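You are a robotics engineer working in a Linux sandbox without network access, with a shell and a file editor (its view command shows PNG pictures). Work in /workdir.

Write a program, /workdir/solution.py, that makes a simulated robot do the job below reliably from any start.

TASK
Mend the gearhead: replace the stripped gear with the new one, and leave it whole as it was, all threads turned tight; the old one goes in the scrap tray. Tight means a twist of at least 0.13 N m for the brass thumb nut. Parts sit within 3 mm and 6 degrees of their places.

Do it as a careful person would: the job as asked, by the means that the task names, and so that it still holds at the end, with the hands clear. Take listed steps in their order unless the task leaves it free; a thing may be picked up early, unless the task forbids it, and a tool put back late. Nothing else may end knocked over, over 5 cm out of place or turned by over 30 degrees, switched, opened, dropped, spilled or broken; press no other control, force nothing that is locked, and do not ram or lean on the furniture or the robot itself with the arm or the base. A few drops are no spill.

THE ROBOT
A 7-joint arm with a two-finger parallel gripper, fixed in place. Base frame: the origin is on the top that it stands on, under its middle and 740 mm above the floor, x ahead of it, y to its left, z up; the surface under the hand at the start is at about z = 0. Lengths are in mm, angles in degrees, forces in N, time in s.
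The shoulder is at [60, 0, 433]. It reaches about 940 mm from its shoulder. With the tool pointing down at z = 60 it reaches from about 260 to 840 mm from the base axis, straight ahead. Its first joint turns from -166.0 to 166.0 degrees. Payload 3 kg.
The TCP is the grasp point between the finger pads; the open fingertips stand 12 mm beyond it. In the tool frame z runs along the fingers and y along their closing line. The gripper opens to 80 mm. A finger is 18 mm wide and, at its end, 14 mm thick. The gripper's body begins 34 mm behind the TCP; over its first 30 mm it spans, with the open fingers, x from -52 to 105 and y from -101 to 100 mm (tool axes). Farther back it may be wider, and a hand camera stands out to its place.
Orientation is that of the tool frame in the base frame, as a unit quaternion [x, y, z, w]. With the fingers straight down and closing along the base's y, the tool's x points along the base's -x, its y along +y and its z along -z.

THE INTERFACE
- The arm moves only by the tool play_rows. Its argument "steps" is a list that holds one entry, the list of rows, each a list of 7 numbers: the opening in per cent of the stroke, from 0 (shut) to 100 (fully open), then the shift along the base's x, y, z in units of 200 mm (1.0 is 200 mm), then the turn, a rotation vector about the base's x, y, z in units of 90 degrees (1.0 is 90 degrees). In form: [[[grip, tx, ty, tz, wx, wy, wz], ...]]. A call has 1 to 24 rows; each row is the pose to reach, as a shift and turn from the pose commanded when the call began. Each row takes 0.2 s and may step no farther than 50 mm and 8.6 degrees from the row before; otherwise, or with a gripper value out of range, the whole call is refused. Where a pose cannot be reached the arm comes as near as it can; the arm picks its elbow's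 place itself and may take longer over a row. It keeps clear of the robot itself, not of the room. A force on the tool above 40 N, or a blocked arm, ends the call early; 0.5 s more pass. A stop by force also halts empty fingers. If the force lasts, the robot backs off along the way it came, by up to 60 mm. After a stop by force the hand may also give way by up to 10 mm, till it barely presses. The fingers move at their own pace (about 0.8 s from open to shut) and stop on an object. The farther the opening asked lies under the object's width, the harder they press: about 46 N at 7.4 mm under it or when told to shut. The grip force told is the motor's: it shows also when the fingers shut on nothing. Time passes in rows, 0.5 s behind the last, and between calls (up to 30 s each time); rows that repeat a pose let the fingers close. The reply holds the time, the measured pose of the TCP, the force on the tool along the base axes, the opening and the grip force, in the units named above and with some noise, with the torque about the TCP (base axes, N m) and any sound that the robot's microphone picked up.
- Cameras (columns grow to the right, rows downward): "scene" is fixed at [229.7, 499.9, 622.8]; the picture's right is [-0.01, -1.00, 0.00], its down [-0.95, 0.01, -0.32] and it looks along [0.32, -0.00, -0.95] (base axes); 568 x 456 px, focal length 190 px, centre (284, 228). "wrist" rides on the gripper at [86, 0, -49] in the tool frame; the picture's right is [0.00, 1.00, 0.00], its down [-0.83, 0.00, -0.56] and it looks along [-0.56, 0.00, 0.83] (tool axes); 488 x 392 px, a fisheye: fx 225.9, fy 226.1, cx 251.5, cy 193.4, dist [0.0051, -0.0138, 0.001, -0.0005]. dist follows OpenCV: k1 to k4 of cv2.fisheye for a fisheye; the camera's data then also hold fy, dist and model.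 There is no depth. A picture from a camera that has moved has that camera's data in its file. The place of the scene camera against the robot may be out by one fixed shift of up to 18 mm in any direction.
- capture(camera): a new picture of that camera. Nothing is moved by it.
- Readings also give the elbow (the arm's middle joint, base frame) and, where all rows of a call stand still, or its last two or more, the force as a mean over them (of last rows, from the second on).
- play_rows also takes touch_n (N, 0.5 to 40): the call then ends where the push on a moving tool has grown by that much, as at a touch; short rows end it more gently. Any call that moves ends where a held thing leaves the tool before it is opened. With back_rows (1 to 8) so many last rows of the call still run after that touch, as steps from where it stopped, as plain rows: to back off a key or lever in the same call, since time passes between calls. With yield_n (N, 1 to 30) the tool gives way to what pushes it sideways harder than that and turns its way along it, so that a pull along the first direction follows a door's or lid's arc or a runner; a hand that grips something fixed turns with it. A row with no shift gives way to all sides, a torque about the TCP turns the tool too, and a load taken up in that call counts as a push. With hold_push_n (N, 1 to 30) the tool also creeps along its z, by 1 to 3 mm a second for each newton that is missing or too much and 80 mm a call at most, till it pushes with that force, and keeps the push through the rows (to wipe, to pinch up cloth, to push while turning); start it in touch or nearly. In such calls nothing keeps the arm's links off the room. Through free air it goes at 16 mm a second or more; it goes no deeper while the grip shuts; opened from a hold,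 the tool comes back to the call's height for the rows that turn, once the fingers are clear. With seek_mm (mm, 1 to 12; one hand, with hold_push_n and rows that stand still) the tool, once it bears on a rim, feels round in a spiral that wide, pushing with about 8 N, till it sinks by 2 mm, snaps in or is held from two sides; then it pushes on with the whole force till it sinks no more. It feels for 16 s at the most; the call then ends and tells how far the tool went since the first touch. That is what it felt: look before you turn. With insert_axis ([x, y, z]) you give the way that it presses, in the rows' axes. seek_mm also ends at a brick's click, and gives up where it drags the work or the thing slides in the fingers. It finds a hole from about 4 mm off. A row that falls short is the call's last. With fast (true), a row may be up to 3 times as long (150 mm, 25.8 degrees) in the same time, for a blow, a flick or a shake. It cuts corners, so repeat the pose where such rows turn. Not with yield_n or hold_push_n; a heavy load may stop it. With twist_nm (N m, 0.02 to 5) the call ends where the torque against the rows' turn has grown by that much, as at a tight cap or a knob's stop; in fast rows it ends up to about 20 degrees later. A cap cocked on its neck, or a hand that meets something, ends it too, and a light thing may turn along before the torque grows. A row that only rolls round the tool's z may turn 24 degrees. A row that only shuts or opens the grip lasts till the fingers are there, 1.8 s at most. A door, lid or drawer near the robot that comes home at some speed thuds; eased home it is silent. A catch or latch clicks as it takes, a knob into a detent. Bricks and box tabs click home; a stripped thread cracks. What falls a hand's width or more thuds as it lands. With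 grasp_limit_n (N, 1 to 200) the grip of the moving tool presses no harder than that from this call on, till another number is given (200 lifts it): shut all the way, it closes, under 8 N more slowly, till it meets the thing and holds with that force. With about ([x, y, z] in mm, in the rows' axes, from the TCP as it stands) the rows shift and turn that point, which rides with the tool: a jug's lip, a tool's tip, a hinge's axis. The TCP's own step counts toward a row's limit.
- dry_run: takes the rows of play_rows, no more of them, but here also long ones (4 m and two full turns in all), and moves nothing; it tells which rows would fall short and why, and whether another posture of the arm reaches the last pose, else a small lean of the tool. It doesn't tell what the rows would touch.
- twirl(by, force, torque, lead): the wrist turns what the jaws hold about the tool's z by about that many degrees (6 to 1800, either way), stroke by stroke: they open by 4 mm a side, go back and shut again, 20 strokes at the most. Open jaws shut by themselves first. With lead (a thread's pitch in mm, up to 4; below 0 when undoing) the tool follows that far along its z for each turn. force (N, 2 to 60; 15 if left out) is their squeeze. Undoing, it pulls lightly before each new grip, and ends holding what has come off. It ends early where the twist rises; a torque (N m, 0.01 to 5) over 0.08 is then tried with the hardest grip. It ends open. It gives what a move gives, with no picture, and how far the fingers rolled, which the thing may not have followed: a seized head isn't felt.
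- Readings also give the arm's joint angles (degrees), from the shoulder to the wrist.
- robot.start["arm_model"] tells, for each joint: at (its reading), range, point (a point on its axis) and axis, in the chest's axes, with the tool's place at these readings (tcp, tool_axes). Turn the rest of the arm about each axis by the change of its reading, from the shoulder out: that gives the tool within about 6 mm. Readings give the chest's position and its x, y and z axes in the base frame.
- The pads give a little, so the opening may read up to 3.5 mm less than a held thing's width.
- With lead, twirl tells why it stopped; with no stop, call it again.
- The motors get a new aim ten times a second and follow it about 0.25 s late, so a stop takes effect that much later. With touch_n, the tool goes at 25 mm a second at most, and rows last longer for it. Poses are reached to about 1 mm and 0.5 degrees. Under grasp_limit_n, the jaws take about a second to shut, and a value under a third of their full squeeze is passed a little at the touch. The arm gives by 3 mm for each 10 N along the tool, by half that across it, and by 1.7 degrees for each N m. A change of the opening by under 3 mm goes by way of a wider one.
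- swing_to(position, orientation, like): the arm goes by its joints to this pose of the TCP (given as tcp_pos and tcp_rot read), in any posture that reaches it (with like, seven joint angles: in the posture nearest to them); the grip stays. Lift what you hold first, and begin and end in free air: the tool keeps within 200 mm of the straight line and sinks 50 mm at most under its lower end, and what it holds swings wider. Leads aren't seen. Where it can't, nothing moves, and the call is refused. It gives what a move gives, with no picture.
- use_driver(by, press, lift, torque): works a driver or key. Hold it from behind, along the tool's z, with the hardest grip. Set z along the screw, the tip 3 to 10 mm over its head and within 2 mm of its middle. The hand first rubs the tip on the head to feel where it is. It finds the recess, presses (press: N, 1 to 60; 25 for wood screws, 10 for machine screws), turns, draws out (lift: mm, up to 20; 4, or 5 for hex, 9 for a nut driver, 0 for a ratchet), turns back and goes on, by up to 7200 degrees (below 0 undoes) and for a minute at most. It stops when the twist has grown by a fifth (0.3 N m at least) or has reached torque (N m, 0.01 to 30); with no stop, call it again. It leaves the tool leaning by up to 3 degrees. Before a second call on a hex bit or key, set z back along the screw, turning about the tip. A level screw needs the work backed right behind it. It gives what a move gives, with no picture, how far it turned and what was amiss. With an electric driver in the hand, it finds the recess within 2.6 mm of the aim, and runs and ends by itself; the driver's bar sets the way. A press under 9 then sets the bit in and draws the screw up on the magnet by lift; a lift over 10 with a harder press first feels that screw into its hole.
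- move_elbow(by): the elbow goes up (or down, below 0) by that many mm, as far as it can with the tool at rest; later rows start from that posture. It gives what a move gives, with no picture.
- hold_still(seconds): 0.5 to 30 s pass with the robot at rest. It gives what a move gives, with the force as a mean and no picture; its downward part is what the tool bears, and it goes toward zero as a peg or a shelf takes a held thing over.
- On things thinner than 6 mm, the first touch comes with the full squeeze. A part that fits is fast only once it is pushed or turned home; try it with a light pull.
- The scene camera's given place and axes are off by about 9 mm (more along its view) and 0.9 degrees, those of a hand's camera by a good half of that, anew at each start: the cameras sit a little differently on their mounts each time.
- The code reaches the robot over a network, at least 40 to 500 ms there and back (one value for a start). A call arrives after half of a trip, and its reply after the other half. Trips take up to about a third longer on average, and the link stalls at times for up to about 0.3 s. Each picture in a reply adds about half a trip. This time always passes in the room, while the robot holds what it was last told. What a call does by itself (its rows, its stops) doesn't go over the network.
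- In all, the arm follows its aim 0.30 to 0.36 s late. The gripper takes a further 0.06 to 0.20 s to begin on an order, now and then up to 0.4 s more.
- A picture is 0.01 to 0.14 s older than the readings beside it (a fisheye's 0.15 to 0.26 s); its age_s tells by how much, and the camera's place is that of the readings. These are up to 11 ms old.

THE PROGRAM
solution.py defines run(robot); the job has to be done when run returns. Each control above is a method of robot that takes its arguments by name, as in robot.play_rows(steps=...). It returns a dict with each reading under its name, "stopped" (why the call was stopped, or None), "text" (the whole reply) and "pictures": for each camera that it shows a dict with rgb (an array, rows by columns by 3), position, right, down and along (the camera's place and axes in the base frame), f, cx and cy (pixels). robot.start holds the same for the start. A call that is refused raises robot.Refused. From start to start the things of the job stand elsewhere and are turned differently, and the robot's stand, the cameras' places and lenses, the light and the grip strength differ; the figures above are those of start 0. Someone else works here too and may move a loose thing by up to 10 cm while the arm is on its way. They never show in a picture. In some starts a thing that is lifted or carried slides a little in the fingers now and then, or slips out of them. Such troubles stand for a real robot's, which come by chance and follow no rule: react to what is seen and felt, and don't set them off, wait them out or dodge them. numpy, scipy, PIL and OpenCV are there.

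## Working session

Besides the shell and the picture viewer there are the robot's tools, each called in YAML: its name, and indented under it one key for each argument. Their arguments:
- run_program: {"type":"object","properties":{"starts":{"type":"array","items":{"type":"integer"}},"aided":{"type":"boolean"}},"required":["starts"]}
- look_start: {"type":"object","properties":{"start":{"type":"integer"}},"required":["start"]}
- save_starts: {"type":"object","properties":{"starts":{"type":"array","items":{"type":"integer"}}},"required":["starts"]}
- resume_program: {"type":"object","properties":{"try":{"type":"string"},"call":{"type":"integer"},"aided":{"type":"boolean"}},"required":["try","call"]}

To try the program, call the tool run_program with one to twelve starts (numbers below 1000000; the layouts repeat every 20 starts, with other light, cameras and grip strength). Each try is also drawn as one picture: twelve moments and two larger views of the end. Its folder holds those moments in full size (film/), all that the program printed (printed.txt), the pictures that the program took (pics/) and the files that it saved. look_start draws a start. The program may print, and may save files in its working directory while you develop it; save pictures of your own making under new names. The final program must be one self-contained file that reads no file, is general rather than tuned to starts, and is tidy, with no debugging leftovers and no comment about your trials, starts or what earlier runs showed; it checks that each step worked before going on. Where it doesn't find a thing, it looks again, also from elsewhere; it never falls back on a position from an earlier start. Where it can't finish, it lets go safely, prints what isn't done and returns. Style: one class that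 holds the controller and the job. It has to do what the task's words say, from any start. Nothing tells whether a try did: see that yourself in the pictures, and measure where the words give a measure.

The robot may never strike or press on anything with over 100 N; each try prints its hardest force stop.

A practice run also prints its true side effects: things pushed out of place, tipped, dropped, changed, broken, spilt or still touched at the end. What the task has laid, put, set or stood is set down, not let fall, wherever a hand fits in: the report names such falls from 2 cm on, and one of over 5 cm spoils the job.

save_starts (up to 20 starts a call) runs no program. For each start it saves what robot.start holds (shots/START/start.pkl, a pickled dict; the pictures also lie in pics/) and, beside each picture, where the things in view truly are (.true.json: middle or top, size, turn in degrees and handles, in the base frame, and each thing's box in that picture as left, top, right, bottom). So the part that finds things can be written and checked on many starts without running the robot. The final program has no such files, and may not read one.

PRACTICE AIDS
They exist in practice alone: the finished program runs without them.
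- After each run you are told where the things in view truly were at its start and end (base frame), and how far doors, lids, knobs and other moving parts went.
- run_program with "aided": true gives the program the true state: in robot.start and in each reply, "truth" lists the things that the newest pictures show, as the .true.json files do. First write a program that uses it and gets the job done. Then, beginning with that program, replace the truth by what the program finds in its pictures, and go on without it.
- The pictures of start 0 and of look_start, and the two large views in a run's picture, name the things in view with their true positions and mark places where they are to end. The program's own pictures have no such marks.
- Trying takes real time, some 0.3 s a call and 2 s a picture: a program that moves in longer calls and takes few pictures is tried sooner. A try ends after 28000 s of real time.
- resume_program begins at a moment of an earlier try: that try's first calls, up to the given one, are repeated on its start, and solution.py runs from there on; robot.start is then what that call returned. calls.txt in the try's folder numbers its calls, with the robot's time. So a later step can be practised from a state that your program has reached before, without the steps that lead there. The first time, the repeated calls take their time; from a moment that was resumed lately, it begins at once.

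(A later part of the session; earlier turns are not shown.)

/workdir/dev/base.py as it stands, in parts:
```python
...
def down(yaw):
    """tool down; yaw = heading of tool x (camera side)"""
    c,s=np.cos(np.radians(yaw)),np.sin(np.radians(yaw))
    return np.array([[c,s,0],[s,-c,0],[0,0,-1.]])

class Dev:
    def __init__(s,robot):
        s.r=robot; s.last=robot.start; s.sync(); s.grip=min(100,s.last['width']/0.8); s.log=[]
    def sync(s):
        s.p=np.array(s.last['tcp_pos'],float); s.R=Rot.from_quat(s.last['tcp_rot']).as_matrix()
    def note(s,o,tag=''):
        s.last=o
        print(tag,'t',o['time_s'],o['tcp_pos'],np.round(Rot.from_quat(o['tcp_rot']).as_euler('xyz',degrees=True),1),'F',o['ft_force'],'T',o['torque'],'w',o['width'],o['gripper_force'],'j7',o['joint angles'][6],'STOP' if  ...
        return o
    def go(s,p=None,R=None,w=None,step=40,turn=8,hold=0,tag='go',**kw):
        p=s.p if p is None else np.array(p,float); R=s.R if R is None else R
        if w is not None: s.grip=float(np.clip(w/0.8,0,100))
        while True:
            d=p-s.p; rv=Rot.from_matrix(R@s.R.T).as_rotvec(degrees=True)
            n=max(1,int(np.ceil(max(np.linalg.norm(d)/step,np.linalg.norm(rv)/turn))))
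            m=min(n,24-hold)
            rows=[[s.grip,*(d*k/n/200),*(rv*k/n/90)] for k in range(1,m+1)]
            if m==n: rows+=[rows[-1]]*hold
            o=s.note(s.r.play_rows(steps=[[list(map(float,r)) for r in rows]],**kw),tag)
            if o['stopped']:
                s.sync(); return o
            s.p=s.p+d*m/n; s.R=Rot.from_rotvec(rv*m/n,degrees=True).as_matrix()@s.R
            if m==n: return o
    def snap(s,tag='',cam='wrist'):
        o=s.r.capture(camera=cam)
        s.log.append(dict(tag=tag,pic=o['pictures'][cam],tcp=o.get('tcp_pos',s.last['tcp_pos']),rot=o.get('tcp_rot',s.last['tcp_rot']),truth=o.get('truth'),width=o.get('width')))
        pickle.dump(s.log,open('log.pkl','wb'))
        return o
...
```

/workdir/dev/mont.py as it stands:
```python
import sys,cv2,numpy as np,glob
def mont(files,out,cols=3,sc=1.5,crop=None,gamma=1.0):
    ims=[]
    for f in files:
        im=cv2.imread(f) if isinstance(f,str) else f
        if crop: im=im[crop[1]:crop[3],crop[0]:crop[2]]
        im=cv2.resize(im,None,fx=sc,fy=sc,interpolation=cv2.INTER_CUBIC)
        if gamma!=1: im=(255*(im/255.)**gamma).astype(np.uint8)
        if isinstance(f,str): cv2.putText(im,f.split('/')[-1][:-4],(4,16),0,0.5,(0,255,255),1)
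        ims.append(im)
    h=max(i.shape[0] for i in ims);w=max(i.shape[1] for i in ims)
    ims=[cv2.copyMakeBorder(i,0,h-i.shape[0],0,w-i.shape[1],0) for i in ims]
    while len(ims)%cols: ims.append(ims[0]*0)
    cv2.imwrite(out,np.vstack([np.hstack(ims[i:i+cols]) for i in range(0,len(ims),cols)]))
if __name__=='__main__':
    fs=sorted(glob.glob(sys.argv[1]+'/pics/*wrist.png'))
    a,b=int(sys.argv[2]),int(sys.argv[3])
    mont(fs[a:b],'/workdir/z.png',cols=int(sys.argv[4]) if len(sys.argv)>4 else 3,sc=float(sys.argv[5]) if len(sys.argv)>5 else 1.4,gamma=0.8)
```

```bash
cd /workdir; r=$(ls -d runs/*|tail -1); cat $r/printed.txt | sed "s/'size': \[[^]]*\], //g; s/'name': //g"| cut -c1-1500; python3 dev/mont.py $r 1 19 6 0.72
```

```text
go t 2.5 [296.9, 538.8, 228.0] [ 180.    -0.1 -160. ] F [-0.2, -0.1, 1.1] T [-0.03, 0.02, 0.03] w 33.9 0.0 j7 45.2  
go t 4.2 [297.0, 537.3, 173.5] [ 180.    -0.1 -160. ] F [-0.2, 0.3, -0.5] T [0.01, -0.01, -0.01] w 33.9 0.2 j7 45.0  
go t 5.9 [297.1, 537.6, 162.1] [ 180.    -0.1 -160. ] F [-0.5, 0.6, -0.1] T [-0.02, 0.02, 0.01] w 33.9 0.1 j7 45.0  
twirl t 76.2 [297.1, 536.0, 164.2] [179.7  -0.4 109.5] F [0.3, -0.5, -0.4] T [0.01, 0.0, 0.03] w 29.7 0.1 j7 -188.7  
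-990.0 6 [15.3, 48.2, 51.8, 115.0, -55.5, 45.2, -188.7]
twirl t 140.2 [296.6, 537.0, 167.0] [-179.7   -0.1  109. ] F [0.6, -0.4, 0.2] T [-0.01, 0.0, 0.02] w 29.7 0.1 j7 -188.2  
-720.0 5 [14.2, 49.3, 53.4, 114.5, -55.8, 47.0, -188.2]
twirl t 187.6 [296.9, 535.9, 172.6] [179.9   0.3 108.8] F [-1.0, 0.1, -0.5] T [0.0, -0.01, -0.03] w 18.6 22.5 j7 -187.8 STOP it has come off its thread and is still held
-540.0 4 [13.9, 48.5, 53.9, 114.8, -55.7, 47.6, -187.8]
[{'brass thumb nut', 'centre': [297.0, 536.0, 164.0], 'yaw': 0.0, 'tilt': 0, 'foot_top_z': [152.0, 176.0]}, {'brass thumb nut', 'centre': [243.0, 424.0, 153.0], 'yaw': -90.0, 'tilt': 0, 'foot_top_z': [141.0, 165.0]}]
go t 189.3 [297.2, 537.1, 222.3] [179.9   0.3 108.7] F [0.3, 0.2, 0.2] T [-0.04, -0.01, 0.01] w 18.6 24.2 j7 -190.4  
go t 191.9 [234.3, 521.2, 226.0] [-180.     0.4  145.9] F [0.1, 0.6, -0.4] T [-0.02, 0.04, 0.0] w 18.6 23.9 j7 -208.6  
go t 193.4 [231.9, 523.1, 153.4] [179.9   0.3 146.1] F [0.6, -2.2, 3.2] T [0.04, 0.01, 0.04] w 19.0 24.1 j7 -207.8 STOP stopped in row 4: the force on the tool passed its limit at 41 N (the readings are from after the stop); the commanded pose is now the measured one
go t 195.0 [231.7, 523.3, 153.4] [179.8   0.3 146.9] F [-0.5, 0.1, 1.4] T [0.0, 0.03, 0.02] w 19.0 24.3 j7 -208.6 STOP stopped in row 3: the force on the tool changed by as much as was asked; the commanded pose now lies on the row's line, as far along as the tool got
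go t 197.1 [231.7, 523.3, 153.4] [179.8   0.3 146.9] F [-0.5, 0.0, 0.8] T [-0.04, -0.01, -0.02] w 34.1 0.0 j7 -208.6  
go t 198.3 [226.8, 522.9, 152.9] [178.3   0.3 146.5] F [-1.6, -0.4, 3.8] T [0.05, 0.03, 0.05] w 34.0 0.0 j7 -206.7 STOP stopped in row 3: the force on the tool passed its limit at 44 N (the readings are from after the stop); the commanded pose is now the measured one
[{'brass thumb nut', 'centre': [232.0, 523.0, 153.0], 'yaw': 39.0, 'tilt': 0, 'foot_top_z': [141.0, 165.0]}, {'brass thumb nut', 'centre': [243.0, 424.0, 153.0], 'yaw': -90.0, 'tilt': 0, 'foot_top_z': [141.0, 165.0]}]
go t 200.2 [150.0, 499.8, 229.4] [178.5   0.4 146.4] F [-0.1, 0.7, -0.4] T [0.0, -0.01, -0.02] w 34.1 0.0 j7 -197.8  
go t 201.4 [165.9, 486.6, 230.2] [178.9   0.2 156. ] F [-0.5, 0.2, 0.0] T [0.02, -0.01, 0.0] w 34.1 0.1 j7 -209.0  
go t 203.1 [166.2, 487.3, 175.7] [178.9   0.2 155.9] F [-0.4, 1.0, -1.1] T [0.0, -0.02, 0.01] w 34.1 0.1 j7 -208.5  
go t 204.8 [165.7, 487.1, 163.6] [178.9   0.2 155.9] F [0.3, 0.3, -0.2] T [-0.01, 0.02, 0.03] w 34.1 0.1 j7 -208.2  
twirl t 208.8 [165.8, 487.1, 163.6] [178.9   0.2 155.9] F [0.1, 0.2, 0.1] T [0.02, -0.01, 0.03] w 0.0 35.6 j7 -208.2 STOP the jaws are shut, and hold nothing
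0.0 0 [-2.4, 81.7, 78.9, 130.5, -91.9, 75.9, -208.2]
[{'brass thumb nut', 'centre': [234.0, 506.0, 18.0], 'yaw': 49.0, 'tilt': 90, 'foot_top_z': [4.0, 31.0]}, {'brass thumb nut', 'centre': [243.0, 424.0, 153.0], 'yaw': -90.0, 'tilt': 0, 'foot_top_z': [141.0, 165.0]}]
go t 210.4 [165.0, 485.1, 213.4] [178.8   0.2 155.9] F [0.2, 0.2, 1.1] T [-0.02, 0.02, 0.0] w 0.0 34.9 j7 -208.8  
go t 211.4 [164.5, 485.2, 213.7] [178.7   0.4 156. ] F [-1.0, -0.4, -0.1] T [-0.03, -0.02, -0.02] w 0.0 35.4 j7 -208.6  
go t 213.7 [165.1, 486.3, 23.4] [178.9   0.3 156. ] F [0.0, 0.3, -0.4] T [0.01, -0.01, -0.04] w 0.0 35.1 j7 -205.2  
go t 215.7 [164.8, 486.7, 12.7] [178.9   0.3 156. ] F [-0.4, -0.1, 1.2] T [-0.01, 0.03, -0.02] w 0.0 35.0 j7 -205.0 STOP stopped in row 4: the force on the tool changed by as much as was asked; the commanded pose now lies on the row's line, as far along as the tool got
go t 217.9 [165.1, 486.7, 13.1] [178.9   0.3 156. ] F [0.9, 0.4, 1.8] T [-0.02, 0.01, 0.05] w 33.8 0.0 j7 -205.0  
go t 219.6 [149.9, 440.0, 61.1] [178.8   0.3 156. ] F [0.3, -0.3, -0.8] T [-0.01, -0.02, -0.04] w 33.8 0.0 j7 -201.5  
[{'brass thumb nut', 'centre': [234.0, 506.0, 18.0], 'yaw': 49.0, 'tilt': 90, 'foot_top_z': [4.0, 31.0]}, {'brass thumb nut', 'centre': [243.0, 424.0, 153.0], 'yaw': -90.0, 'tilt': 0, 'foot_top_z': [141.0, 165.0]}]
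go t 221.8 [149.2, 440.6, 228.9] [178.8   0.3 156. ] F [0.2, -0.1, 0.1] T [-0.01, 0.0, -0.04] w 33.8 0.1 j7 -207.9  
go t 223.7 [155.8, 441.5, 229.1] [178.9   0.2 157.5] F [0.2, 0.6, 0.1] T [-0.03, -0.01, 0.01] w 50.2 0.0 j7 -208.9  
go t 225.7 [155.6, 441.7, 179.3] [178.9   0.2 157.5] F [-0.3, 0.3, 1.0] T [0.02, 0.0, -0.03] w 50.2 0.1 j7 -207.8  
go t 228.0 [155.9, 440.6, 153.9] [178.9   0.2 157.5] F [0.3, 0.6, 0.0] T [0.04, 0.02, -0.01] w 50.2 0.1 j7 -207.2  
go t 231.7 [156.0, 440.6, 153.9] [178.9   0.2 157.5] F [-1.5, -1.1, -0.6] T [0.01, 0.01, -0.02] w 0.1 35.9 j7 -207.2  
 t 233.7 [156.0, 440.6, 153.9] [178.9   0.2 157.5] F [-0.9, 0.1, -0.3] T [0.0, 0.01, 0.04] w 0.1 35.2 j7 -207.2  
[0.08, 0.14, 0.06]
go t 236.0 [156.2, 440.5, 164.3] [178.9   0.2 157.5] F [0.6, 0.8, -0.1] T [-0.02, 0.01, 0.01] w 0.1 35.5 j7 -207.5  
[{'gearhead cover', 'centre': [270.0, 480.0, 130.0], 'yaw': -90.0, 'tilt': 0, 'foot_top_z': [106.0, 154.0]}]
go t 239.2 [156.8, 440.7, 199.1] [178.9   0.2 157.5] F [0.0, 0.6, 0.5] T [0.05, 0.01, 0.0] w 0.1 35.6 j7 -208.4  
[{'gearhead cover', 'centre': [270.0, 480.0, 130.0], 'yaw': -90.0, 'tilt': 0, 'foot_top_z': [106.0, 154.0]}]
go t 242.0 [156.9, 441.9, 243.5] [178.9   0.2 157.5] F [0.0, 0.1, 0.3] T [-0.01, -0.01, 0.0] w 0.1 35.4 j7 -209.0  
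[{'gearhead cover', 'centre': [270.0, 480.0, 130.0], 'yaw': -90.0, 'tilt': 0, 'foot_top_z': [106.0, 154.0]}]
 t 245.1 [157.0, 441.9, 243.5] [178.9   0.2 157.5] F [0.1, -0.4, -0.3] T [0.0, 0.0, 0.03] w 0.1 36.2 j7 -209.0  
[0.11, 0.09, -0.23]
go t 249.3 [-63.2, 423.9, 243.0] [178.9   0.2 157.5] F [0.7, -0.4, 0.5] T [-0.05, 0.01, 0.01] w 0.1 35.5 j7 -179.9  
[{'gearhead cover', 'centre': [270.0, 480.0, 130.0], 'yaw': -90.0, 'tilt': 0, 'foot_top_z': [106.0, 154.0]}]
go t 253.0 [-63.5, 423.2, 68.9] [178.9   0.2 157.5] F [0.2, -0.4, 0.1] T [0.0, 0.04, 0.01] w 0.1 35.2 j7 -176.3  
[{'gearhead cover', 'centre': [270.0, 480.0, 130.0], 'yaw': -90.0, 'tilt': 0, 'foot_top_z': [106.0, 154.0]}]
go t 255.4 [-62.8, 424.4, 40.2] [178.7   0.5 157.5] F [-1.1, -0.6, 0.1] T [0.01, -0.01, -0.04] w 0.1 35.3 j7 -175.6  
[{'gearhead cover', 'centre': [270.0, 480.0, 130.0], 'yaw': -90.0, 'tilt': 0, 'foot_top_z': [106.0, 154.0]}]
go t 258.1 [-63.0, 424.0, 39.6] [178.9   0.2 157.5] F [-0.1, 0.1, -0.4] T [-0.01, 0.0, -0.03] w 50.1 0.0 j7 -175.6  
go t 259.8 [-63.9, 423.5, 118.6] [178.9   0.2 157.5] F [0.3, 0.7, -0.1] T [0.04, -0.01, 0.02] w 50.1 0.0 j7 -177.0  
[{'gearhead cover', 'centre': [270.0, 480.0, 130.0], 'yaw': -90.0, 'tilt': 0, 'foot_top_z': [106.0, 154.0]}]
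go t 261.6 [-66.1, 423.2, 228.0] [178.9   0.2 157.5] F [0.3, 0.5, -1.7] T [-0.02, 0.02, 0.03] w 80.1 0.1 j7 -180.0  
go t 264.3 [160.9, 460.4, 221.3] [178.8   0.3 157. ] F [0.5, 0.1, -0.3] T [0.01, -0.01, 0.02] w 80.1 0.1 j7 -208.9  
[{'steel output gear', 'centre': [270.0, 457.0, 134.0], 'yaw': -90.0, 'tilt': 0, 'foot_top_z': [93.0, 176.0]}, {'new gear', 'centre': [509.0, 240.0, 17.0], 'yaw': -29.0, 'tilt': 0, 'foot_top_z': [0.0, 34.0]}, {'gearhead cover', 'centre': [270.0, 480.0, 130.0], 'yaw': -90.0, 'tilt': 0, 'foot_top_z': [106.0, 154.0]}, {'brass thumb nut', 'centre': [234.0, 506.0, 18.0], 'yaw': 49.0, 'tilt': 90, 'foot_top_z': [4.0, 31.0]}, {'brass thumb nut', 'centre': [243.0, 424.0, 153.0], 'yaw': -90.0, 'tilt': 0, 'foot_top_z': [141.0, 165.0]}, {'scrap tray', 'top': [310.0, 730.0, 4.0], 'yaw': -90.0}, {'gearhead case', 'centre': [270.0, 480.0, 83.0], 'yaw': -90.0, 'tilt': 0, 'foot_top_z': [13.0, 153.0]}, {'mounting block', 'centre': [90.0, 620.0, 10.0], 'yaw': -77.0, 'tilt': 0, 'foot_top_z': [0.0, 20.0]}, {'leaflet', 'centre': [483.0, 536.0, 133.0], 'yaw': -90.0, 'tilt': 0, 'foot_top_z': [0.0, 265.0]}, {'dirty worm wheel', 'centre': [170.0, 160.0, 14.0], 'yaw': -77.0, 'tilt': 0, 'foot_top_z': [0.0, 28.0]}, {'scrap tray', 'centre': [310.0, 730.0, 20.0], 'yaw': -90.0, 'tilt': 0, 'foot_top_z': [0.0, 40.0]}]
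go t 266.2 [160.3, 459.6, 186.4] [178.8   0.3 157. ] F [-0.7, 0.7, 0.0] T [0.01, 0.01, 0.02] w 80.1 0.1 j7 -208.4  
go t 267.7 [167.6, 461.7, 187.4] [178.8   0.3 156.5] F [0.5, 0.6, -0.2] T [0.0, 0.02, 0.01] w 80.1 0.1 j7 -208.8  
go t 269.1 [167.5, 461.7, 187.3] [178.7   0.4 156.5] F [0.1, 0.0, -0.3] T [-0.01, -0.02, 0.02] w 80.1 0.0 j7 -208.8  
go t 274.5 [168.6, 461.2, 186.6] [178.7   0.7   6.5] F [-0.5, -0.7, -0.2] T [0.05, 0.01, -0.01] w 80.1 0.1 j7 -60.3  
```

View /workdir/z.png

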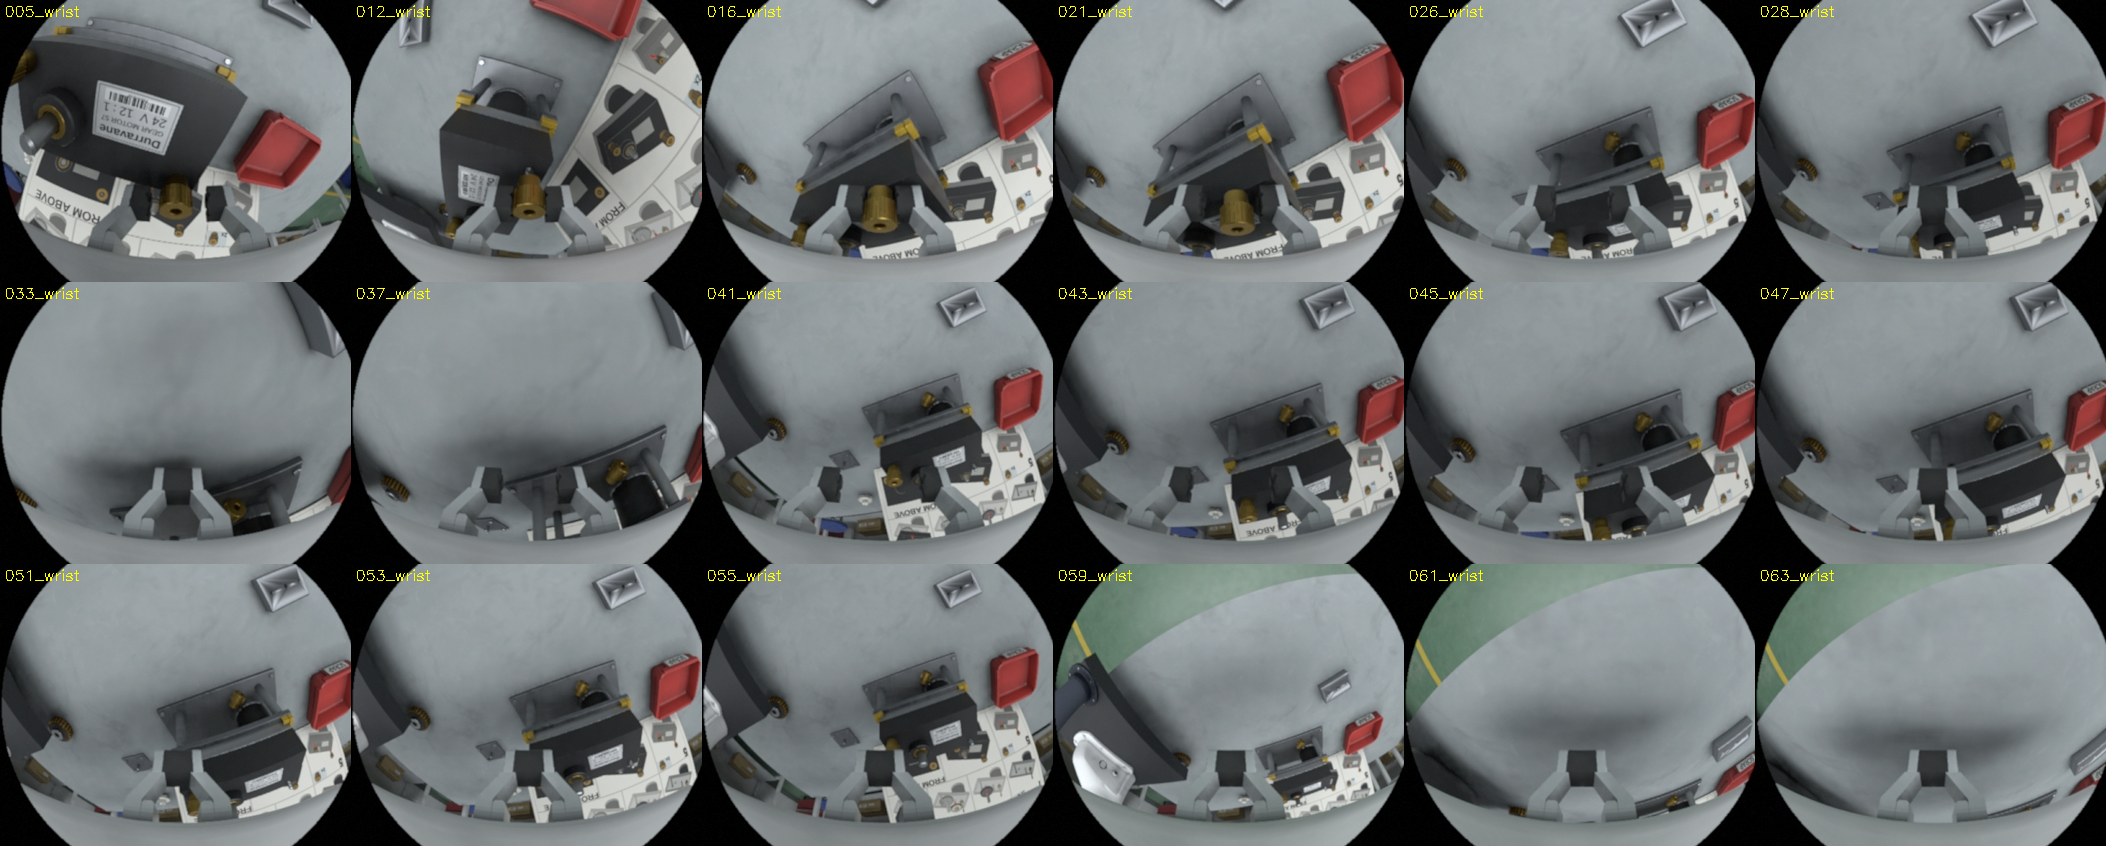

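```bash
cd /workdir; python3 - <<'EOF'
s=open('dev/base.py').read()
s=s.replace("""            n=max(1,int(np.ceil""","""            j7=s.last['joint angles'][6]
            if abs(rv[2])>20 and np.hypot(rv[0],rv[1])<0.2*abs(rv[2]) and not -200<j7-rv[2]<110 and abs(j7-rv[2]+360*np.sign(rv[2])+45)<abs(j7-rv[2]+45):
                s.go(s.p,Rot.from_euler('z',-np.sign(rv[2])*120,degrees=True).as_matrix()@s.R,tag='unwind'); continue
            n=max(1,int(np.ceil""")
s=s.replace("""            if m==n: return o
""","""            if np.linalg.norm(s.p-o['tcp_pos'])>12: raise RuntimeError('fell short '+o['text'])
            if m==n: return o
""")
s=s.replace("""        print(tag,'t',o['time_s'],o['tcp_pos'],np.round(Rot.from_quat(o['tcp_rot']).as_euler('xyz',degrees=True),1),'F',o['ft_force'],'T',o['torque'],'w',o['width'],o['gripper_force'],'j7',o['joint angles'][6],'STOP' if o['stopped'] else '',o['stopped'] or '')""",
"""        M=Rot.from_quat(o['tcp_rot']).as_matrix()
        print(tag,'t',o['time_s'],'rt %.0f'%(time.time()-s.t0),o['tcp_pos'],'yaw %.1f lean %.1f %.1f'%(np.degrees(np.arctan2(M[1,0],M[0,0])),np.degrees(M[0,2]),np.degrees(M[1,2])),'F',o.get('mean force',o['ft_force']),'T',o['torque'],'w',o['width'],o['gripper_force'],'j3,7',o['joint angles'][2],o['joint angles'][6],(o['stopped'] or '')[:110],o.get('sound',''))""")
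s=s.replace("s.log=[]","s.log=[]; s.t0=time.time()")
s+='''    def tr(s,*names,cam='wrist'):
        o=s.snap(cam=cam)
        print('   pic',len(s.log)-1,[(x['name'][:9],x['centre'],x['yaw'],x['tilt']) for x in o['truth'] if 'centre' in x and any(n in x['name'] for n in names)])
        return o
'''
open('dev/base.py','w').write(s)
EOF
cat > dev/e4.py <<'EOF'
def run(robot):
    d=Dev(robot)
    R=down(180)
    for n,park in (([297,536],[150,500]),([243,424],[150,440])):
        d.go([*n,230],R,w=30,hold=2)
        d.go([*n,175],R,hold=2)
        d.go([*n,164],R,hold=2,step=10)
        d.go(d.p+(np.array([*n,164])-d.last['tcp_pos'])*[1,1,0],hold=2)
        for i in range(11):
            g=14/.8; dz=0.667/200
            rows=[[g,0,0,0,0,0,0]]+[[g,0,0,dz*k/10,0,0,23.9*k/90] for k in range(1,11)]+[[29/.8,0,0,dz,0,0,239/90]]+[[29/.8,0,0,dz,0,0,23.9*k/90] for k in range(9,-1,-1)]
            o=d.note(robot.play_rows(steps=[rows]),'stroke')
            if o['stopped']: d.sync(); print(o['text'])
            else: d.p=d.p+[0,0,.667]
            if i in(0,5,9,10): d.tr('nut')
        d.go(w=0,hold=1,grasp_limit_n=25)
        d.go(d.p+[0,0,10],touch_n=6,step=5)
        d.tr('nut')
        if d.last['stopped']: return
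        d.go([*n,230])
        d.go([*park,230],R,hold=2); 
        d.go([*park,40],R,hold=2)
        d.go([*park,15],R,touch_n=3,step=3)
        d.go(w=34,hold=3)
        d.go([*park,60],hold=2); d.tr('nut')
        d.go([*park,230])
    d.go([270,457,230],R,w=50,hold=2); d.snap()
    d.go([270,457,180],R,w=50,hold=2)
    d.go([270,457,155],R,w=50,hold=2,step=10); d.snap()
    d.go(w=0,hold=8,grasp_limit_n=200)
    d.note(robot.hold_still(seconds=1))
    d.go([270,457,165],step=3,hold=3); d.tr('cover')
    d.go([270,457,200],step=5,hold=3); d.tr('cover')
    d.go([270,457,245],step=10,hold=3); d.tr('cover')
    d.note(robot.hold_still(seconds=2))
    d.snap(cam='scene')
    d.go([50,440,245],step=20,hold=3); d.tr('cover')
    d.go([50,440,70],step=20,hold=3)
    d.go([50,440,40],touch_n=4,step=3); d.tr('cover')
    d.go(w=50,hold=3)
    d.go([50,440,120],hold=2); d.tr('cover')
    d.go([50,440,230],w=80)
    d.go([300,480,220],hold=2); o=d.snap(); print([x for x in o['truth'] if 'gear' in x['name']])
    d.go([300,480,185],hold=2); o=d.snap()
    d.go([350,490,185],hold=2); o=d.snap()
    d.go([270,490,185],down(270),hold=2); o=d.snap()
    d.go([270,490,185],down(140),hold=2); o=d.snap()
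EOF
cat dev/base.py dev/e4.py > solution.py
```

```text
(no output)
```

run_program:
  starts: [0]
  aided: true

```text
start 0: the program ran to its end; ended at 240 s after 94 calls; force stops 0; side effects: none; picture: runs/006_start0/film.png
truly, at the start (base frame, mm): steel output gear middle [270.0, 457.0, 134.0], turned -90.0 degrees; new gear middle [509.0, 240.0, 17.0], turned -29.0 degrees; gearhead cover middle [270.0, 480.0, 130.0], turned -90.0 degrees; brass thumb nut middle [297.0, 536.0, 153.0], turned -90.0 degrees; brass thumb nut middle [243.0, 424.0, 153.0], turned -90.0 degrees; scrap tray top [310.0, 730.0, 4.0], turned -90.0 degrees; gearhead case middle [270.0, 480.0, 83.0], turned -90.0 degrees; mounting block middle [90.0, 620.0, 10.0], turned -77.0 degrees; leaflet middle [483.0, 536.0, 133.0], turned -90.0 degrees; scrap tray middle [310.0, 730.0, 20.0], turned -90.0 degrees
truly, at the end (base frame, mm): steel output gear middle [271.0, 456.0, 134.0], turned -90.0 degrees; new gear middle [509.0, 240.0, 17.0], turned -29.0 degrees; gearhead cover middle [52.0, 464.0, 24.0], turned -90.0 degrees; brass thumb nut middle [150.0, 500.0, 12.0], turned -85.0 degrees; brass thumb nut middle [150.0, 440.0, 12.0], turned -72.0 degrees; stripped gear middle [270.0, 493.0, 115.0], turned -90.0 degrees; scrap tray top [310.0, 730.0, 4.0], turned -90.0 degrees; gearhead case middle [270.0, 480.0, 83.0], turned -90.0 degrees; leaflet middle [483.0, 536.0, 133.0], turned -90.0 degrees; mounting block middle [90.0, 620.0, 10.0], turned -77.0 degrees; scrap tray middle [310.0, 730.0, 20.0], turned -90.0 degrees; dirty worm wheel middle [170.0, 160.0, 14.0], turned -77.0 degrees
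31.6 46.0 j3,7 -1.6 65.4  
go t 211.4 rt 430 [50.9, 440.1, 244.1] yaw 179.9 lean 0.1 -0.2 F [-0.49, -0.06, -2.78] T [-0.07, 0.03, -0.05] w 31.6 46.3 j3,7 11.6 92.0  
   pic 18 [('gearhead ', [53.0, 463.0, 219.0], -90.0, 0)]
go t 215.0 rt 438 [49.1, 439.8, 69.1] yaw 179.9 lean 0.1 -0.2 F [0.31, 0.36, -2.94] T [-0.02, 0.0, -0.01] w 31.6 45.9 j3,7 1.1 98.6  
go t 217.6 rt 441 [50.5, 440.2, 49.1] yaw 179.9 lean 0.1 -0.1 F [-0.3, -0.5, -2.7] T [0.0, 0.01, 0.02] w 31.6 46.4 j3,7 0.5 98.4 stopped in row 9: the force on the tool changed by as much as was asked; the commanded pose now lies on the ro 
   pic 19 [('gearhead ', [52.0, 464.0, 24.0], -90.0, 0)]
go t 220.2 rt 446 [50.5, 440.2, 49.2] yaw 179.9 lean 0.1 -0.2 F [0.2, 0.02, -0.41] T [0.03, 0.01, 0.02] w 49.6 0.0 j3,7 0.5 98.4  
go t 221.9 rt 447 [49.3, 438.4, 119.1] yaw 179.9 lean 0.1 -0.1 F [0.07, -0.56, 0.32] T [-0.01, -0.02, -0.02] w 49.6 0.1 j3,7 3.1 97.1  
   pic 20 [('gearhead ', [52.0, 464.0, 24.0], -90.0, 0)]
go t 223.7 rt 450 [49.1, 439.1, 229.7] yaw 179.9 lean 0.1 -0.1 F [-0.8, -1.1, -0.1] T [0.01, 0.01, -0.01] w 79.8 0.1 j3,7 8.2 92.6  
go t 226.4 rt 453 [299.9, 478.5, 219.6] yaw 179.9 lean 0.1 -0.2 F [0.64, 0.0, -0.05] T [-0.01, 0.01, -0.01] w 79.8 0.1 j3,7 -0.4 63.6  
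[{'name': 'steel output gear', 'centre': [271.0, 456.0, 134.0], 'size': [54.0, 54.0, 84.0], 'yaw': -90.0, 'tilt': 0, 'foot_top_z': [93.0, 176.0]}, {'name': 'new gear', 'centre': [509.0, 240.0, 17.0], 'size': [46.0, 46.0, 34.0], 'yaw': -29.0, 'tilt': 0, 'foot_top_z': [0.0, 34.0]}, {'name': 'gearhead cover', 'centre': [52.0, 464.0, 24.0], 'size': [140.0, 80.0, 48.0], 'yaw': -90.0, 'tilt': 0, 'foot_top_z': [0.0, 48.0]}, {'name': 'stripped gear', 'centre': [270.0, 493.0, 115.0], 'size': [46.0, 46.0, 34.0], 'yaw': -90.0, 'tilt': 0, 'foot_top_z': [98.0, 132.0]}, {'name': 'gearhead case', 'centre': [270.0, 480.0, 83.0], 'size': [140.0, 80.0, 140.0], 'yaw': -90.0, 'tilt': 0, 'foot_top_z': [13.0, 153.0]}]
go t 228.2 rt 456 [298.7, 480.0, 185.3] yaw 179.9 lean 0.1 -0.1 F [0.33, 0.31, -0.26] T [-0.02, 0.0, 0.04] w 79.8 0.0 j3,7 -0.2 63.8  
go t 230.3 rt 459 [349.1, 489.8, 184.3] yaw 179.9 lean 0.1 -0.2 F [0.44, 0.18, 0.23] T [0.03, -0.03, -0.02] w 79.8 0.1 j3,7 -2.4 58.4  
go t 234.4 rt 464 [269.9, 488.7, 185.1] yaw -90.0 lean 0.2 0.1 F [-0.26, -0.09, 0.02] T [-0.02, -0.01, -0.01] w 79.8 0.0 j3,7 16.3 -13.4  
go t 239.5 rt 470 [269.8, 489.4, 184.6] yaw 140.1 lean 0.0 0.1 F [0.04, -0.03, -0.3] T [-0.02, 0.0, 0.01] w 79.8 0.1 j3,7 -6.3 103.2
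```

```bash
cd /workdir; r=$(ls -d runs/*|tail -1); cat $r/printed.txt | cut -c1-1500
```

```text
go t 2.4 rt 2 [296.2, 538.8, 227.8] yaw -179.9 lean -0.0 0.1 F [0.49, 0.35, 0.12] T [0.01, -0.02, -0.03] w 29.9 0.1 j3,7 -3.6 64.7  
go t 4.2 rt 3 [296.2, 537.5, 173.8] yaw -179.9 lean -0.0 0.1 F [0.05, 0.36, -0.45] T [-0.01, 0.02, 0.01] w 29.9 0.0 j3,7 -2.9 64.3  
go t 5.8 rt 4 [297.2, 536.7, 162.8] yaw -179.9 lean 0.1 0.1 F [-0.16, 0.24, -0.07] T [0.04, 0.01, -0.01] w 29.9 0.1 j3,7 -2.8 64.1  
go t 7.4 rt 5 [297.0, 535.8, 162.9] yaw -179.9 lean 0.1 0.1 F [-0.28, 0.28, -0.11] T [0.02, 0.0, 0.0] w 29.9 0.0 j3,7 -2.8 64.1  
stroke t 13.1 rt 16 [296.8, 534.9, 165.2] yaw 179.7 lean -0.2 0.2 F [-0.1, 0.7, 0.1] T [0.01, 0.0, -0.01] w 29.4 0.1 j3,7 -3.2 63.8  
   pic 0 [('brass thu', [297.0, 536.0, 154.0], 142.0, 0), ('brass thu', [243.0, 424.0, 153.0], -90.0, 0)]
stroke t 19.1 rt 32 [296.8, 534.7, 165.2] yaw 179.7 lean 0.2 0.1 F [0.0, 0.5, 0.4] T [-0.01, -0.05, 0.01] w 28.9 0.0 j3,7 -3.5 64.3  
stroke t 25.1 rt 45 [296.5, 535.4, 166.1] yaw 179.9 lean 0.1 0.1 F [-0.9, -0.4, 0.0] T [0.05, -0.03, -0.01] w 28.9 0.0 j3,7 -4.0 63.6  
stroke t 31.0 rt 56 [297.5, 535.0, 167.2] yaw 179.7 lean 0.1 0.3 F [0.2, 0.7, -0.8] T [-0.02, 0.01, 0.0] w 29.5 0.1 j3,7 -2.8 64.4  
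stroke t 36.9 rt 67 [296.9, 535.6, 167.2] yaw 179.7 lean 0.0 0.1 F [-0.1, -0.6, 0.8] T [0.0, -0.02, 0.01] w 28.7 0.1 j3,7 -3.0 64.3  
stroke t 42.8 rt 77 [296.6, 535.4, 168.3] yaw 179.7 lean 0.2 -0.0 F [-0.1, 0.5, 0.9] T [0.02, -0.01, -0.01] w 29.2 0.1 j3,7 -3.7 64.2  
   pic 1 [('brass thu', [297.0, 536.0, 157.0], -154.0, 0), ('brass thu', [243.0, 424.0, 153.0], -90.0, 0)]
stroke t 49.1 rt 91 [297.1, 535.7, 168.8] yaw 179.8 lean 0.0 0.1 F [0.1, -0.4, -0.2] T [-0.01, -0.02, 0.0] w 29.4 0.1 j3,7 -2.3 64.6  
stroke t 54.8 rt 103 [297.0, 534.7, 170.2] yaw 179.9 lean 0.2 0.1 F [-0.2, 0.0, -0.6] T [-0.02, 0.01, 0.0] w 28.8 0.0 j3,7 -3.0 64.4  
stroke t 60.4 rt 115 [296.3, 535.6, 170.6] yaw 179.5 lean 0.0 0.1 F [-0.3, -0.2, 0.4] T [-0.01, -0.03, 0.03] w 29.2 0.0 j3,7 -2.2 65.1  
stroke t 66.1 rt 126 [296.4, 535.6, 171.2] yaw 179.5 lean -0.1 0.1 F [-0.4, 0.3, -1.1] T [-0.03, -0.02, -0.02] w 28.7 0.1 j3,7 -2.6 64.6  
   pic 2 [('brass thu', [296.0, 535.0, 159.0], 48.0, 0), ('brass thu', [243.0, 424.0, 153.0], -90.0, 0)]
stroke t 72.6 rt 139 [295.9, 535.4, 171.4] yaw 179.8 lean 0.1 0.1 F [0.1, -0.3, 0.8] T [0.0, 0.03, -0.02] w 29.2 0.1 j3,7 -2.1 65.2  
   pic 3 [('brass thu', [297.0, 535.0, 159.0], -85.0, 0), ('brass thu', [243.0, 424.0, 153.0], -90.0, 0)]
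go t 74.8 rt 144 [296.1, 535.2, 171.3] yaw -179.9 lean 0.2 0.1 F [0.07, 0.02, 0.0] T [-0.01, 0.03, 0.0] w 19.1 22.8 j3,7 -2.1 64.9  
go t 76.1 rt 147 [296.2, 535.1, 180.9] yaw -179.9 lean 0.2 0.1 F [0.2, -0.8, 0.0] T [-0.02, 0.05, 0.0] w 19.1 22.3 j3,7 -2.1 65.0  
   pic 4 [('brass thu', [297.0, 535.0, 168.0], -85.0, 0), ('brass thu', [243.0, 424.0, 153.0], -90.0, 0)]
go t 77.7 rt 151 [297.2, 537.2, 229.6] yaw -179.9 lean 0.2 0.1 F [0.5, 0.1, 0.2] T [0.0, 0.01, 0.04] w 19.1 22.2 j3,7 -2.2 65.3  
go t 79.8 rt 155 [148.7, 500.3, 229.6] yaw -179.9 lean 0.2 0.1 F [-1.01, -0.4, -0.4] T [-0.03, -0.02, -0.02] w 19.1 23.0 j3,7 2.2 80.8  
go t 82.0 rt 159 [150.8, 501.8, 41.5] yaw -179.9 lean 0.2 0.1 F [-0.09, 0.72, -0.95] T [0.01, -0.01, -0.04] w 19.1 22.7 j3,7 0.0 80.3  
go t 84.3 rt 164 [149.8, 500.1, 24.2] yaw -179.9 lean 0.2 0.1 F [0.1, 0.5, -0.1] T [0.02, 0.01, 0.02] w 19.1 22.5 j3,7 -0.1 80.3 stopped in row 8: the force on the tool changed by as much as was asked; the commanded pose now lies on the ro 
go t 86.2 rt 166 [149.8, 500.1, 24.2] yaw -179.9 lean 0.2 0.1 F [0.11, -0.08, 0.04] T [-0.02, 0.0, 0.01] w 34.2 0.0 j3,7 -0.1 80.3  
go t 87.7 rt 167 [150.8, 499.7, 60.6] yaw -179.9 lean 0.2 0.1 F [0.29, -0.56, 0.33] T [0.01, 0.01, 0.01] w 34.2 0.0 j3,7 -0.1 80.1  
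   pic 5 [('brass thu', [150.0, 500.0, 12.0], -85.0, 0), ('brass thu', [243.0, 424.0, 153.0], -90.0, 0)]
go t 89.9 rt 170 [151.2, 499.2, 229.8] yaw -179.9 lean 0.2 0.1 F [-0.2, 0.9, 0.5] T [0.01, -0.01, -0.01] w 34.2 0.1 j3,7 0.3 79.9  
go t 92.0 rt 172 [243.0, 424.4, 231.6] yaw -179.8 lean -0.3 0.1 F [0.48, -0.51, -0.22] T [-0.03, 0.04, -0.02] w 30.4 0.1 j3,7 -3.4 65.4  
go t 93.7 rt 173 [243.6, 424.8, 176.1] yaw -179.8 lean -0.3 0.1 F [0.07, 0.56, -0.29] T [0.01, -0.01, 0.0] w 30.4 0.0 j3,7 -2.4 64.4  
go t 95.3 rt 174 [242.7, 424.7, 165.4] yaw -179.8 lean -0.3 0.1 F [0.27, 0.27, 0.05] T [0.02, 0.0, -0.03] w 30.4 0.1 j3,7 -2.1 64.3  
go t 96.9 rt 176 [242.8, 423.7, 165.4] yaw -179.8 lean -0.3 0.1 F [0.01, 0.05, -0.15] T [0.01, 0.02, 0.0] w 30.4 0.1 j3,7 -2.1 64.2  
stroke t 103.1 rt 193 [243.7, 423.4, 164.8] yaw 179.7 lean -0.3 0.0 F [-0.1, 0.4, -0.3] T [-0.04, 0.01, 0.02] w 29.3 0.0 j3,7 -1.5 64.8  
   pic 6 [('brass thu', [150.0, 500.0, 12.0], -85.0, 0), ('brass thu', [243.0, 424.0, 154.0], 142.0, 0)]
stroke t 109.8 rt 216 [243.3, 423.4, 165.3] yaw 179.5 lean -0.3 0.1 F [0.3, 0.6, 0.3] T [-0.01, 0.01, 0.04] w 28.6 0.1 j3,7 -2.2 64.5  
stroke t 115.8 rt 236 [244.5, 423.3, 165.9] yaw 179.5 lean -0.3 0.0 F [0.6, 0.4, -0.4] T [0.01, 0.01, 0.0] w 28.6 0.1 j3,7 -1.0 65.6  
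stroke t 122.1 rt 252 [244.4, 423.1, 166.9] yaw 179.7 lean -0.5 -0.1 F [-1.1, -0.5, 0.0] T [0.03, 0.02, 0.0] w 29.7 0.1 j3,7 -2.4 64.2  
stroke t 128.2 rt 264 [243.6, 423.7, 167.2] yaw 179.7 lean -0.1 0.1 F [0.3, -0.4, 1.0] T [0.01, 0.0, 0.02] w 28.6 0.0 j3,7 -1.7 65.3  
stroke t 134.3 rt 275 [243.6, 423.0, 168.1] yaw 179.9 lean -0.5 0.1 F [0.9, 0.4, -0.1] T [0.0, -0.02, 0.05] w 29.5 0.1 j3,7 -2.3 63.9  
   pic 7 [('brass thu', [150.0, 500.0, 12.0], -85.0, 0), ('brass thu', [243.0, 424.0, 157.0], -144.0, 0)]
stroke t 141.0 rt 288 [244.4, 423.3, 168.6] yaw 179.7 lean -0.3 -0.1 F [-0.4, 0.5, -0.6] T [-0.01, -0.01, -0.05] w 28.8 0.0 j3,7 -1.3 65.5  
stroke t 147.3 rt 298 [244.5, 422.9, 169.3] yaw 179.8 lean -0.5 0.0 F [-0.6, -0.7, 0.2] T [0.0, 0.01, -0.01] w 29.5 0.2 j3,7 -1.6 64.5  
stroke t 153.4 rt 309 [243.5, 423.8, 170.3] yaw 179.5 lean -0.3 0.1 F [-0.3, -0.3, -0.3] T [-0.02, -0.02, 0.0] w 28.6 0.1 j3,7 -0.5 65.6  
stroke t 159.5 rt 320 [243.7, 423.7, 170.9] yaw 179.8 lean -0.5 0.0 F [-0.9, -0.3, 0.6] T [0.0, 0.0, 0.02] w 29.4 0.1 j3,7 -1.8 64.7  
   pic 8 [('brass thu', [150.0, 500.0, 12.0], -85.0, 0), ('brass thu', [243.0, 424.0, 159.0], 71.0, 0)]
stroke t 166.3 rt 337 [244.0, 423.6, 171.9] yaw 179.8 lean 0.0 0.0 F [-0.3, 0.1, -0.7] T [-0.03, 0.01, 0.0] w 28.6 0.0 j3,7 -1.5 65.8  
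   pic 9 [('brass thu', [150.0, 500.0, 12.0], -85.0, 0), ('brass thu', [244.0, 424.0, 159.0], -71.0, 0)]
go t 169.0 rt 344 [244.1, 423.5, 171.8] yaw -179.9 lean 0.0 0.0 F [0.03, -0.28, 0.26] T [0.01, 0.0, 0.02] w 18.5 23.0 j3,7 -1.4 65.6  
go t 170.3 rt 348 [244.0, 423.3, 181.5] yaw -179.9 lean 0.0 0.0 F [0.5, -1.7, -0.9] T [0.02, 0.03, 0.01] w 18.5 23.3 j3,7 -1.5 65.7  
   pic 10 [('brass thu', [150.0, 500.0, 12.0], -85.0, 0), ('brass thu', [244.0, 423.0, 169.0], -71.0, 0)]
go t 171.9 rt 353 [244.3, 425.3, 229.4] yaw -179.9 lean 0.0 0.0 F [0.2, -0.4, 0.1] T [-0.02, -0.01, 0.01] w 18.5 23.0 j3,7 -1.4 66.3  
go t 173.8 rt 357 [149.5, 440.2, 229.4] yaw 179.9 lean -0.3 0.0 F [-0.19, 0.1, -0.36] T [0.01, 0.01, 0.02] w 18.5 23.1 j3,7 4.3 78.6  
go t 176.1 rt 362 [150.1, 439.7, 39.5] yaw 179.9 lean -0.3 0.0 F [0.25, 0.55, -0.88] T [0.03, 0.01, 0.01] w 18.5 23.2 j3,7 0.5 79.1  
go t 178.4 rt 366 [150.3, 440.3, 25.0] yaw 179.9 lean -0.3 0.0 F [-0.1, -1.0, 0.9] T [0.03, -0.01, 0.02] w 18.5 22.7 j3,7 0.5 78.9 stopped in row 8: the force on the tool changed by as much as was asked; the commanded pose now lies on the ro 
go t 180.7 rt 370 [150.3, 440.3, 25.0] yaw 179.9 lean -0.3 0.0 F [-0.03, -0.07, 0.01] T [-0.02, 0.02, 0.0] w 33.4 0.1 j3,7 0.5 78.9  
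go t 182.2 rt 371 [150.1, 440.5, 60.0] yaw 179.9 lean -0.3 0.0 F [-0.58, -0.59, 0.19] T [-0.01, -0.01, -0.01] w 33.4 0.1 j3,7 0.6 78.7  
   pic 11 [('brass thu', [150.0, 500.0, 12.0], -85.0, 0), ('brass thu', [150.0, 440.0, 12.0], -72.0, 0)]
go t 184.6 rt 376 [151.8, 438.4, 229.9] yaw 179.8 lean -0.3 0.0 F [-0.9, -0.9, 1.0] T [0.01, 0.0, 0.0] w 33.4 0.0 j3,7 1.6 78.0  
go t 186.7 rt 378 [271.2, 455.8, 230.8] yaw 179.9 lean 0.1 -0.1 F [0.49, 0.28, -0.18] T [0.0, 0.05, -0.01] w 49.8 0.1 j3,7 -2.5 64.8  
go t 188.7 rt 382 [270.2, 455.9, 178.9] yaw 179.9 lean 0.1 -0.1 F [0.13, 0.35, -0.08] T [0.01, -0.01, 0.0] w 49.8 0.0 j3,7 -1.8 64.6  
go t 190.6 rt 384 [269.2, 456.1, 155.1] yaw 179.9 lean 0.1 -0.1 F [0.07, 0.06, 0.05] T [0.01, 0.0, 0.02] w 49.8 0.2 j3,7 -1.5 64.6  
go t 194.1 rt 393 [269.2, 456.1, 155.2] yaw 179.9 lean 0.1 -0.0 F [-0.21, -0.21, 0.49] T [-0.28, 0.0, 0.01] w 31.6 46.1 j3,7 -1.5 64.5  
 t 195.8 rt 398 [269.2, 456.1, 155.2] yaw 179.9 lean 0.1 -0.0 F [-0.06, -0.22, 0.54] T [0.1, 0.06, -0.02] w 31.6 45.9 j3,7 -1.5 64.5  
go t 198.1 rt 403 [269.3, 456.5, 163.2] yaw 179.9 lean 0.1 -0.2 F [0.21, -0.01, -2.58] T [-0.07, 0.04, -0.02] w 31.6 45.4 j3,7 -1.6 64.7  
   pic 14 [('gearhead ', [271.0, 480.0, 138.0], -90.0, 0)]
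go t 201.3 rt 411 [269.9, 456.9, 199.5] yaw 179.9 lean 0.1 -0.2 F [0.11, 0.12, -2.71] T [-0.08, 0.0, 0.01] w 31.6 46.0 j3,7 -1.7 65.0  
   pic 15 [('gearhead ', [272.0, 480.0, 174.0], -90.0, 0)]
go t 204.1 rt 417 [269.2, 457.4, 244.8] yaw 179.9 lean 0.1 -0.2 F [0.11, -0.21, -2.75] T [-0.06, 0.02, -0.01] w 31.6 46.0 j3,7 -1.6 65.4  
   pic 16 [('gearhead ', [271.0, 481.0, 220.0], -90.0, 0)]
 t 207.2 rt 423 [269.2, 457.4, 244.8] yaw 179.9 lean 0.1 -0.2 F [-0.17, 0.01, -2.7] T [-0.1, -0.02, 0.0] w 31.6 46.0 j3,7 -1.6 65.4  
go t 211.4 rt 430 [50.9, 440.1, 244.1] yaw 179.9 lean 0.1 -0.2 F [-0.49, -0.06, -2.78] T [-0.07, 0.03, -0.05] w 31.6 46.3 j3,7 11.6 92.0  
   pic 18 [('gearhead ', [53.0, 463.0, 219.0], -90.0, 0)]
go t 215.0 rt 438 [49.1, 439.8, 69.1] yaw 179.9 lean 0.1 -0.2 F [0.31, 0.36, -2.94] T [-0.02, 0.0, -0.01] w 31.6 45.9 j3,7 1.1 98.6  
go t 217.6 rt 441 [50.5, 440.2, 49.1] yaw 179.9 lean 0.1 -0.1 F [-0.3, -0.5, -2.7] T [0.0, 0.01, 0.02] w 31.6 46.4 j3,7 0.5 98.4 stopped in row 9: the force on the tool changed by as much as was asked; the commanded pose now lies on the ro 
   pic 19 [('gearhead ', [52.0, 464.0, 24.0], -90.0, 0)]
go t 220.2 rt 446 [50.5, 440.2, 49.2] yaw 179.9 lean 0.1 -0.2 F [0.2, 0.02, -0.41] T [0.03, 0.01, 0.02] w 49.6 0.0 j3,7 0.5 98.4  
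go t 221.9 rt 447 [49.3, 438.4, 119.1] yaw 179.9 lean 0.1 -0.1 F [0.07, -0.56, 0.32] T [-0.01, -0.02, -0.02] w 49.6 0.1 j3,7 3.1 97.1  
   pic 20 [('gearhead ', [52.0, 464.0, 24.0], -90.0, 0)]
go t 223.7 rt 450 [49.1, 439.1, 229.7] yaw 179.9 lean 0.1 -0.1 F [-0.8, -1.1, -0.1] T [0.01, 0.01, -0.01] w 79.8 0.1 j3,7 8.2 92.6  
go t 226.4 rt 453 [299.9, 478.5, 219.6] yaw 179.9 lean 0.1 -0.2 F [0.64, 0.0, -0.05] T [-0.01, 0.01, -0.01] w 79.8 0.1 j3,7 -0.4 63.6  
[{'name': 'steel output gear', 'centre': [271.0, 456.0, 134.0], 'size': [54.0, 54.0, 84.0], 'yaw': -90.0, 'tilt': 0, 'foot_top_z': [93.0, 176.0]}, {'name': 'new gear', 'centre': [509.0, 240.0, 17.0], 'size': [46.0, 46.0, 34.0], 'yaw': -29.0, 'tilt': 0, 'foot_top_z': [0.0, 34.0]}, {'name': 'gearhead cover', 'centre': [52.0, 464.0, 24.0], 'size': [140.0, 80.0, 48.0], 'yaw': -90.0, 'tilt': 0, 'foot_top_z': [0.0, 48.0]}, {'name': 'stripped gear', 'centre': [270.0, 493.0, 115.0], 'size': [46.0, 46.0, 34.0], 'yaw': -90.0, 'tilt': 0, 'foot_top_z': [98.0, 132.0]}, {'name': 'gearhead case', 'centre': [270.0, 480.0, 83.0], 'size': [140.0, 80.0, 140.0], 'yaw': -90.0, 'tilt': 0, 'foot_top_z': [13.0, 153.0]}]
go t 228.2 rt 456 [298.7, 480.0, 185.3] yaw 179.9 lean 0.1 -0.1 F [0.33, 0.31, -0.26] T [-0.02, 0.0, 0.04] w 79.8 0.0 j3,7 -0.2 63.8  
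go t 230.3 rt 459 [349.1, 489.8, 184.3] yaw 179.9 lean 0.1 -0.2 F [0.44, 0.18, 0.23] T [0.03, -0.03, -0.02] w 79.8 0.1 j3,7 -2.4 58.4  
go t 234.4 rt 464 [269.9, 488.7, 185.1] yaw -90.0 lean 0.2 0.1 F [-0.26, -0.09, 0.02] T [-0.02, -0.01, -0.01] w 79.8 0.0 j3,7 16.3 -13.4  
go t 239.5 rt 470 [269.8, 489.4, 184.6] yaw 140.1 lean 0.0 0.1 F [0.04, -0.03, -0.3] T [-0.02, 0.0, 0.01] w 79.8 0.1 j3,7 -6.3 103.2  
```

```bash
cd /workdir; python3 - <<'EOF'
import sys,pickle,cv2
sys.path.insert(0,'dev'); from mont import mont
L=pickle.load(open('runs/006_start0/log.pkl','rb'))
print(len(L))
mont([L[i]['pic']['rgb'][...,::-1].copy() for i in (15,16,21,22,23,24)],'z.png',3,1.4,gamma=0.8)
mont([L[i]['pic']['rgb'][...,::-1].copy() for i in (23,25)],'z2.png',2,3,crop=(80,20,420,330),gamma=0.8)
EOF
```

```text
26
```

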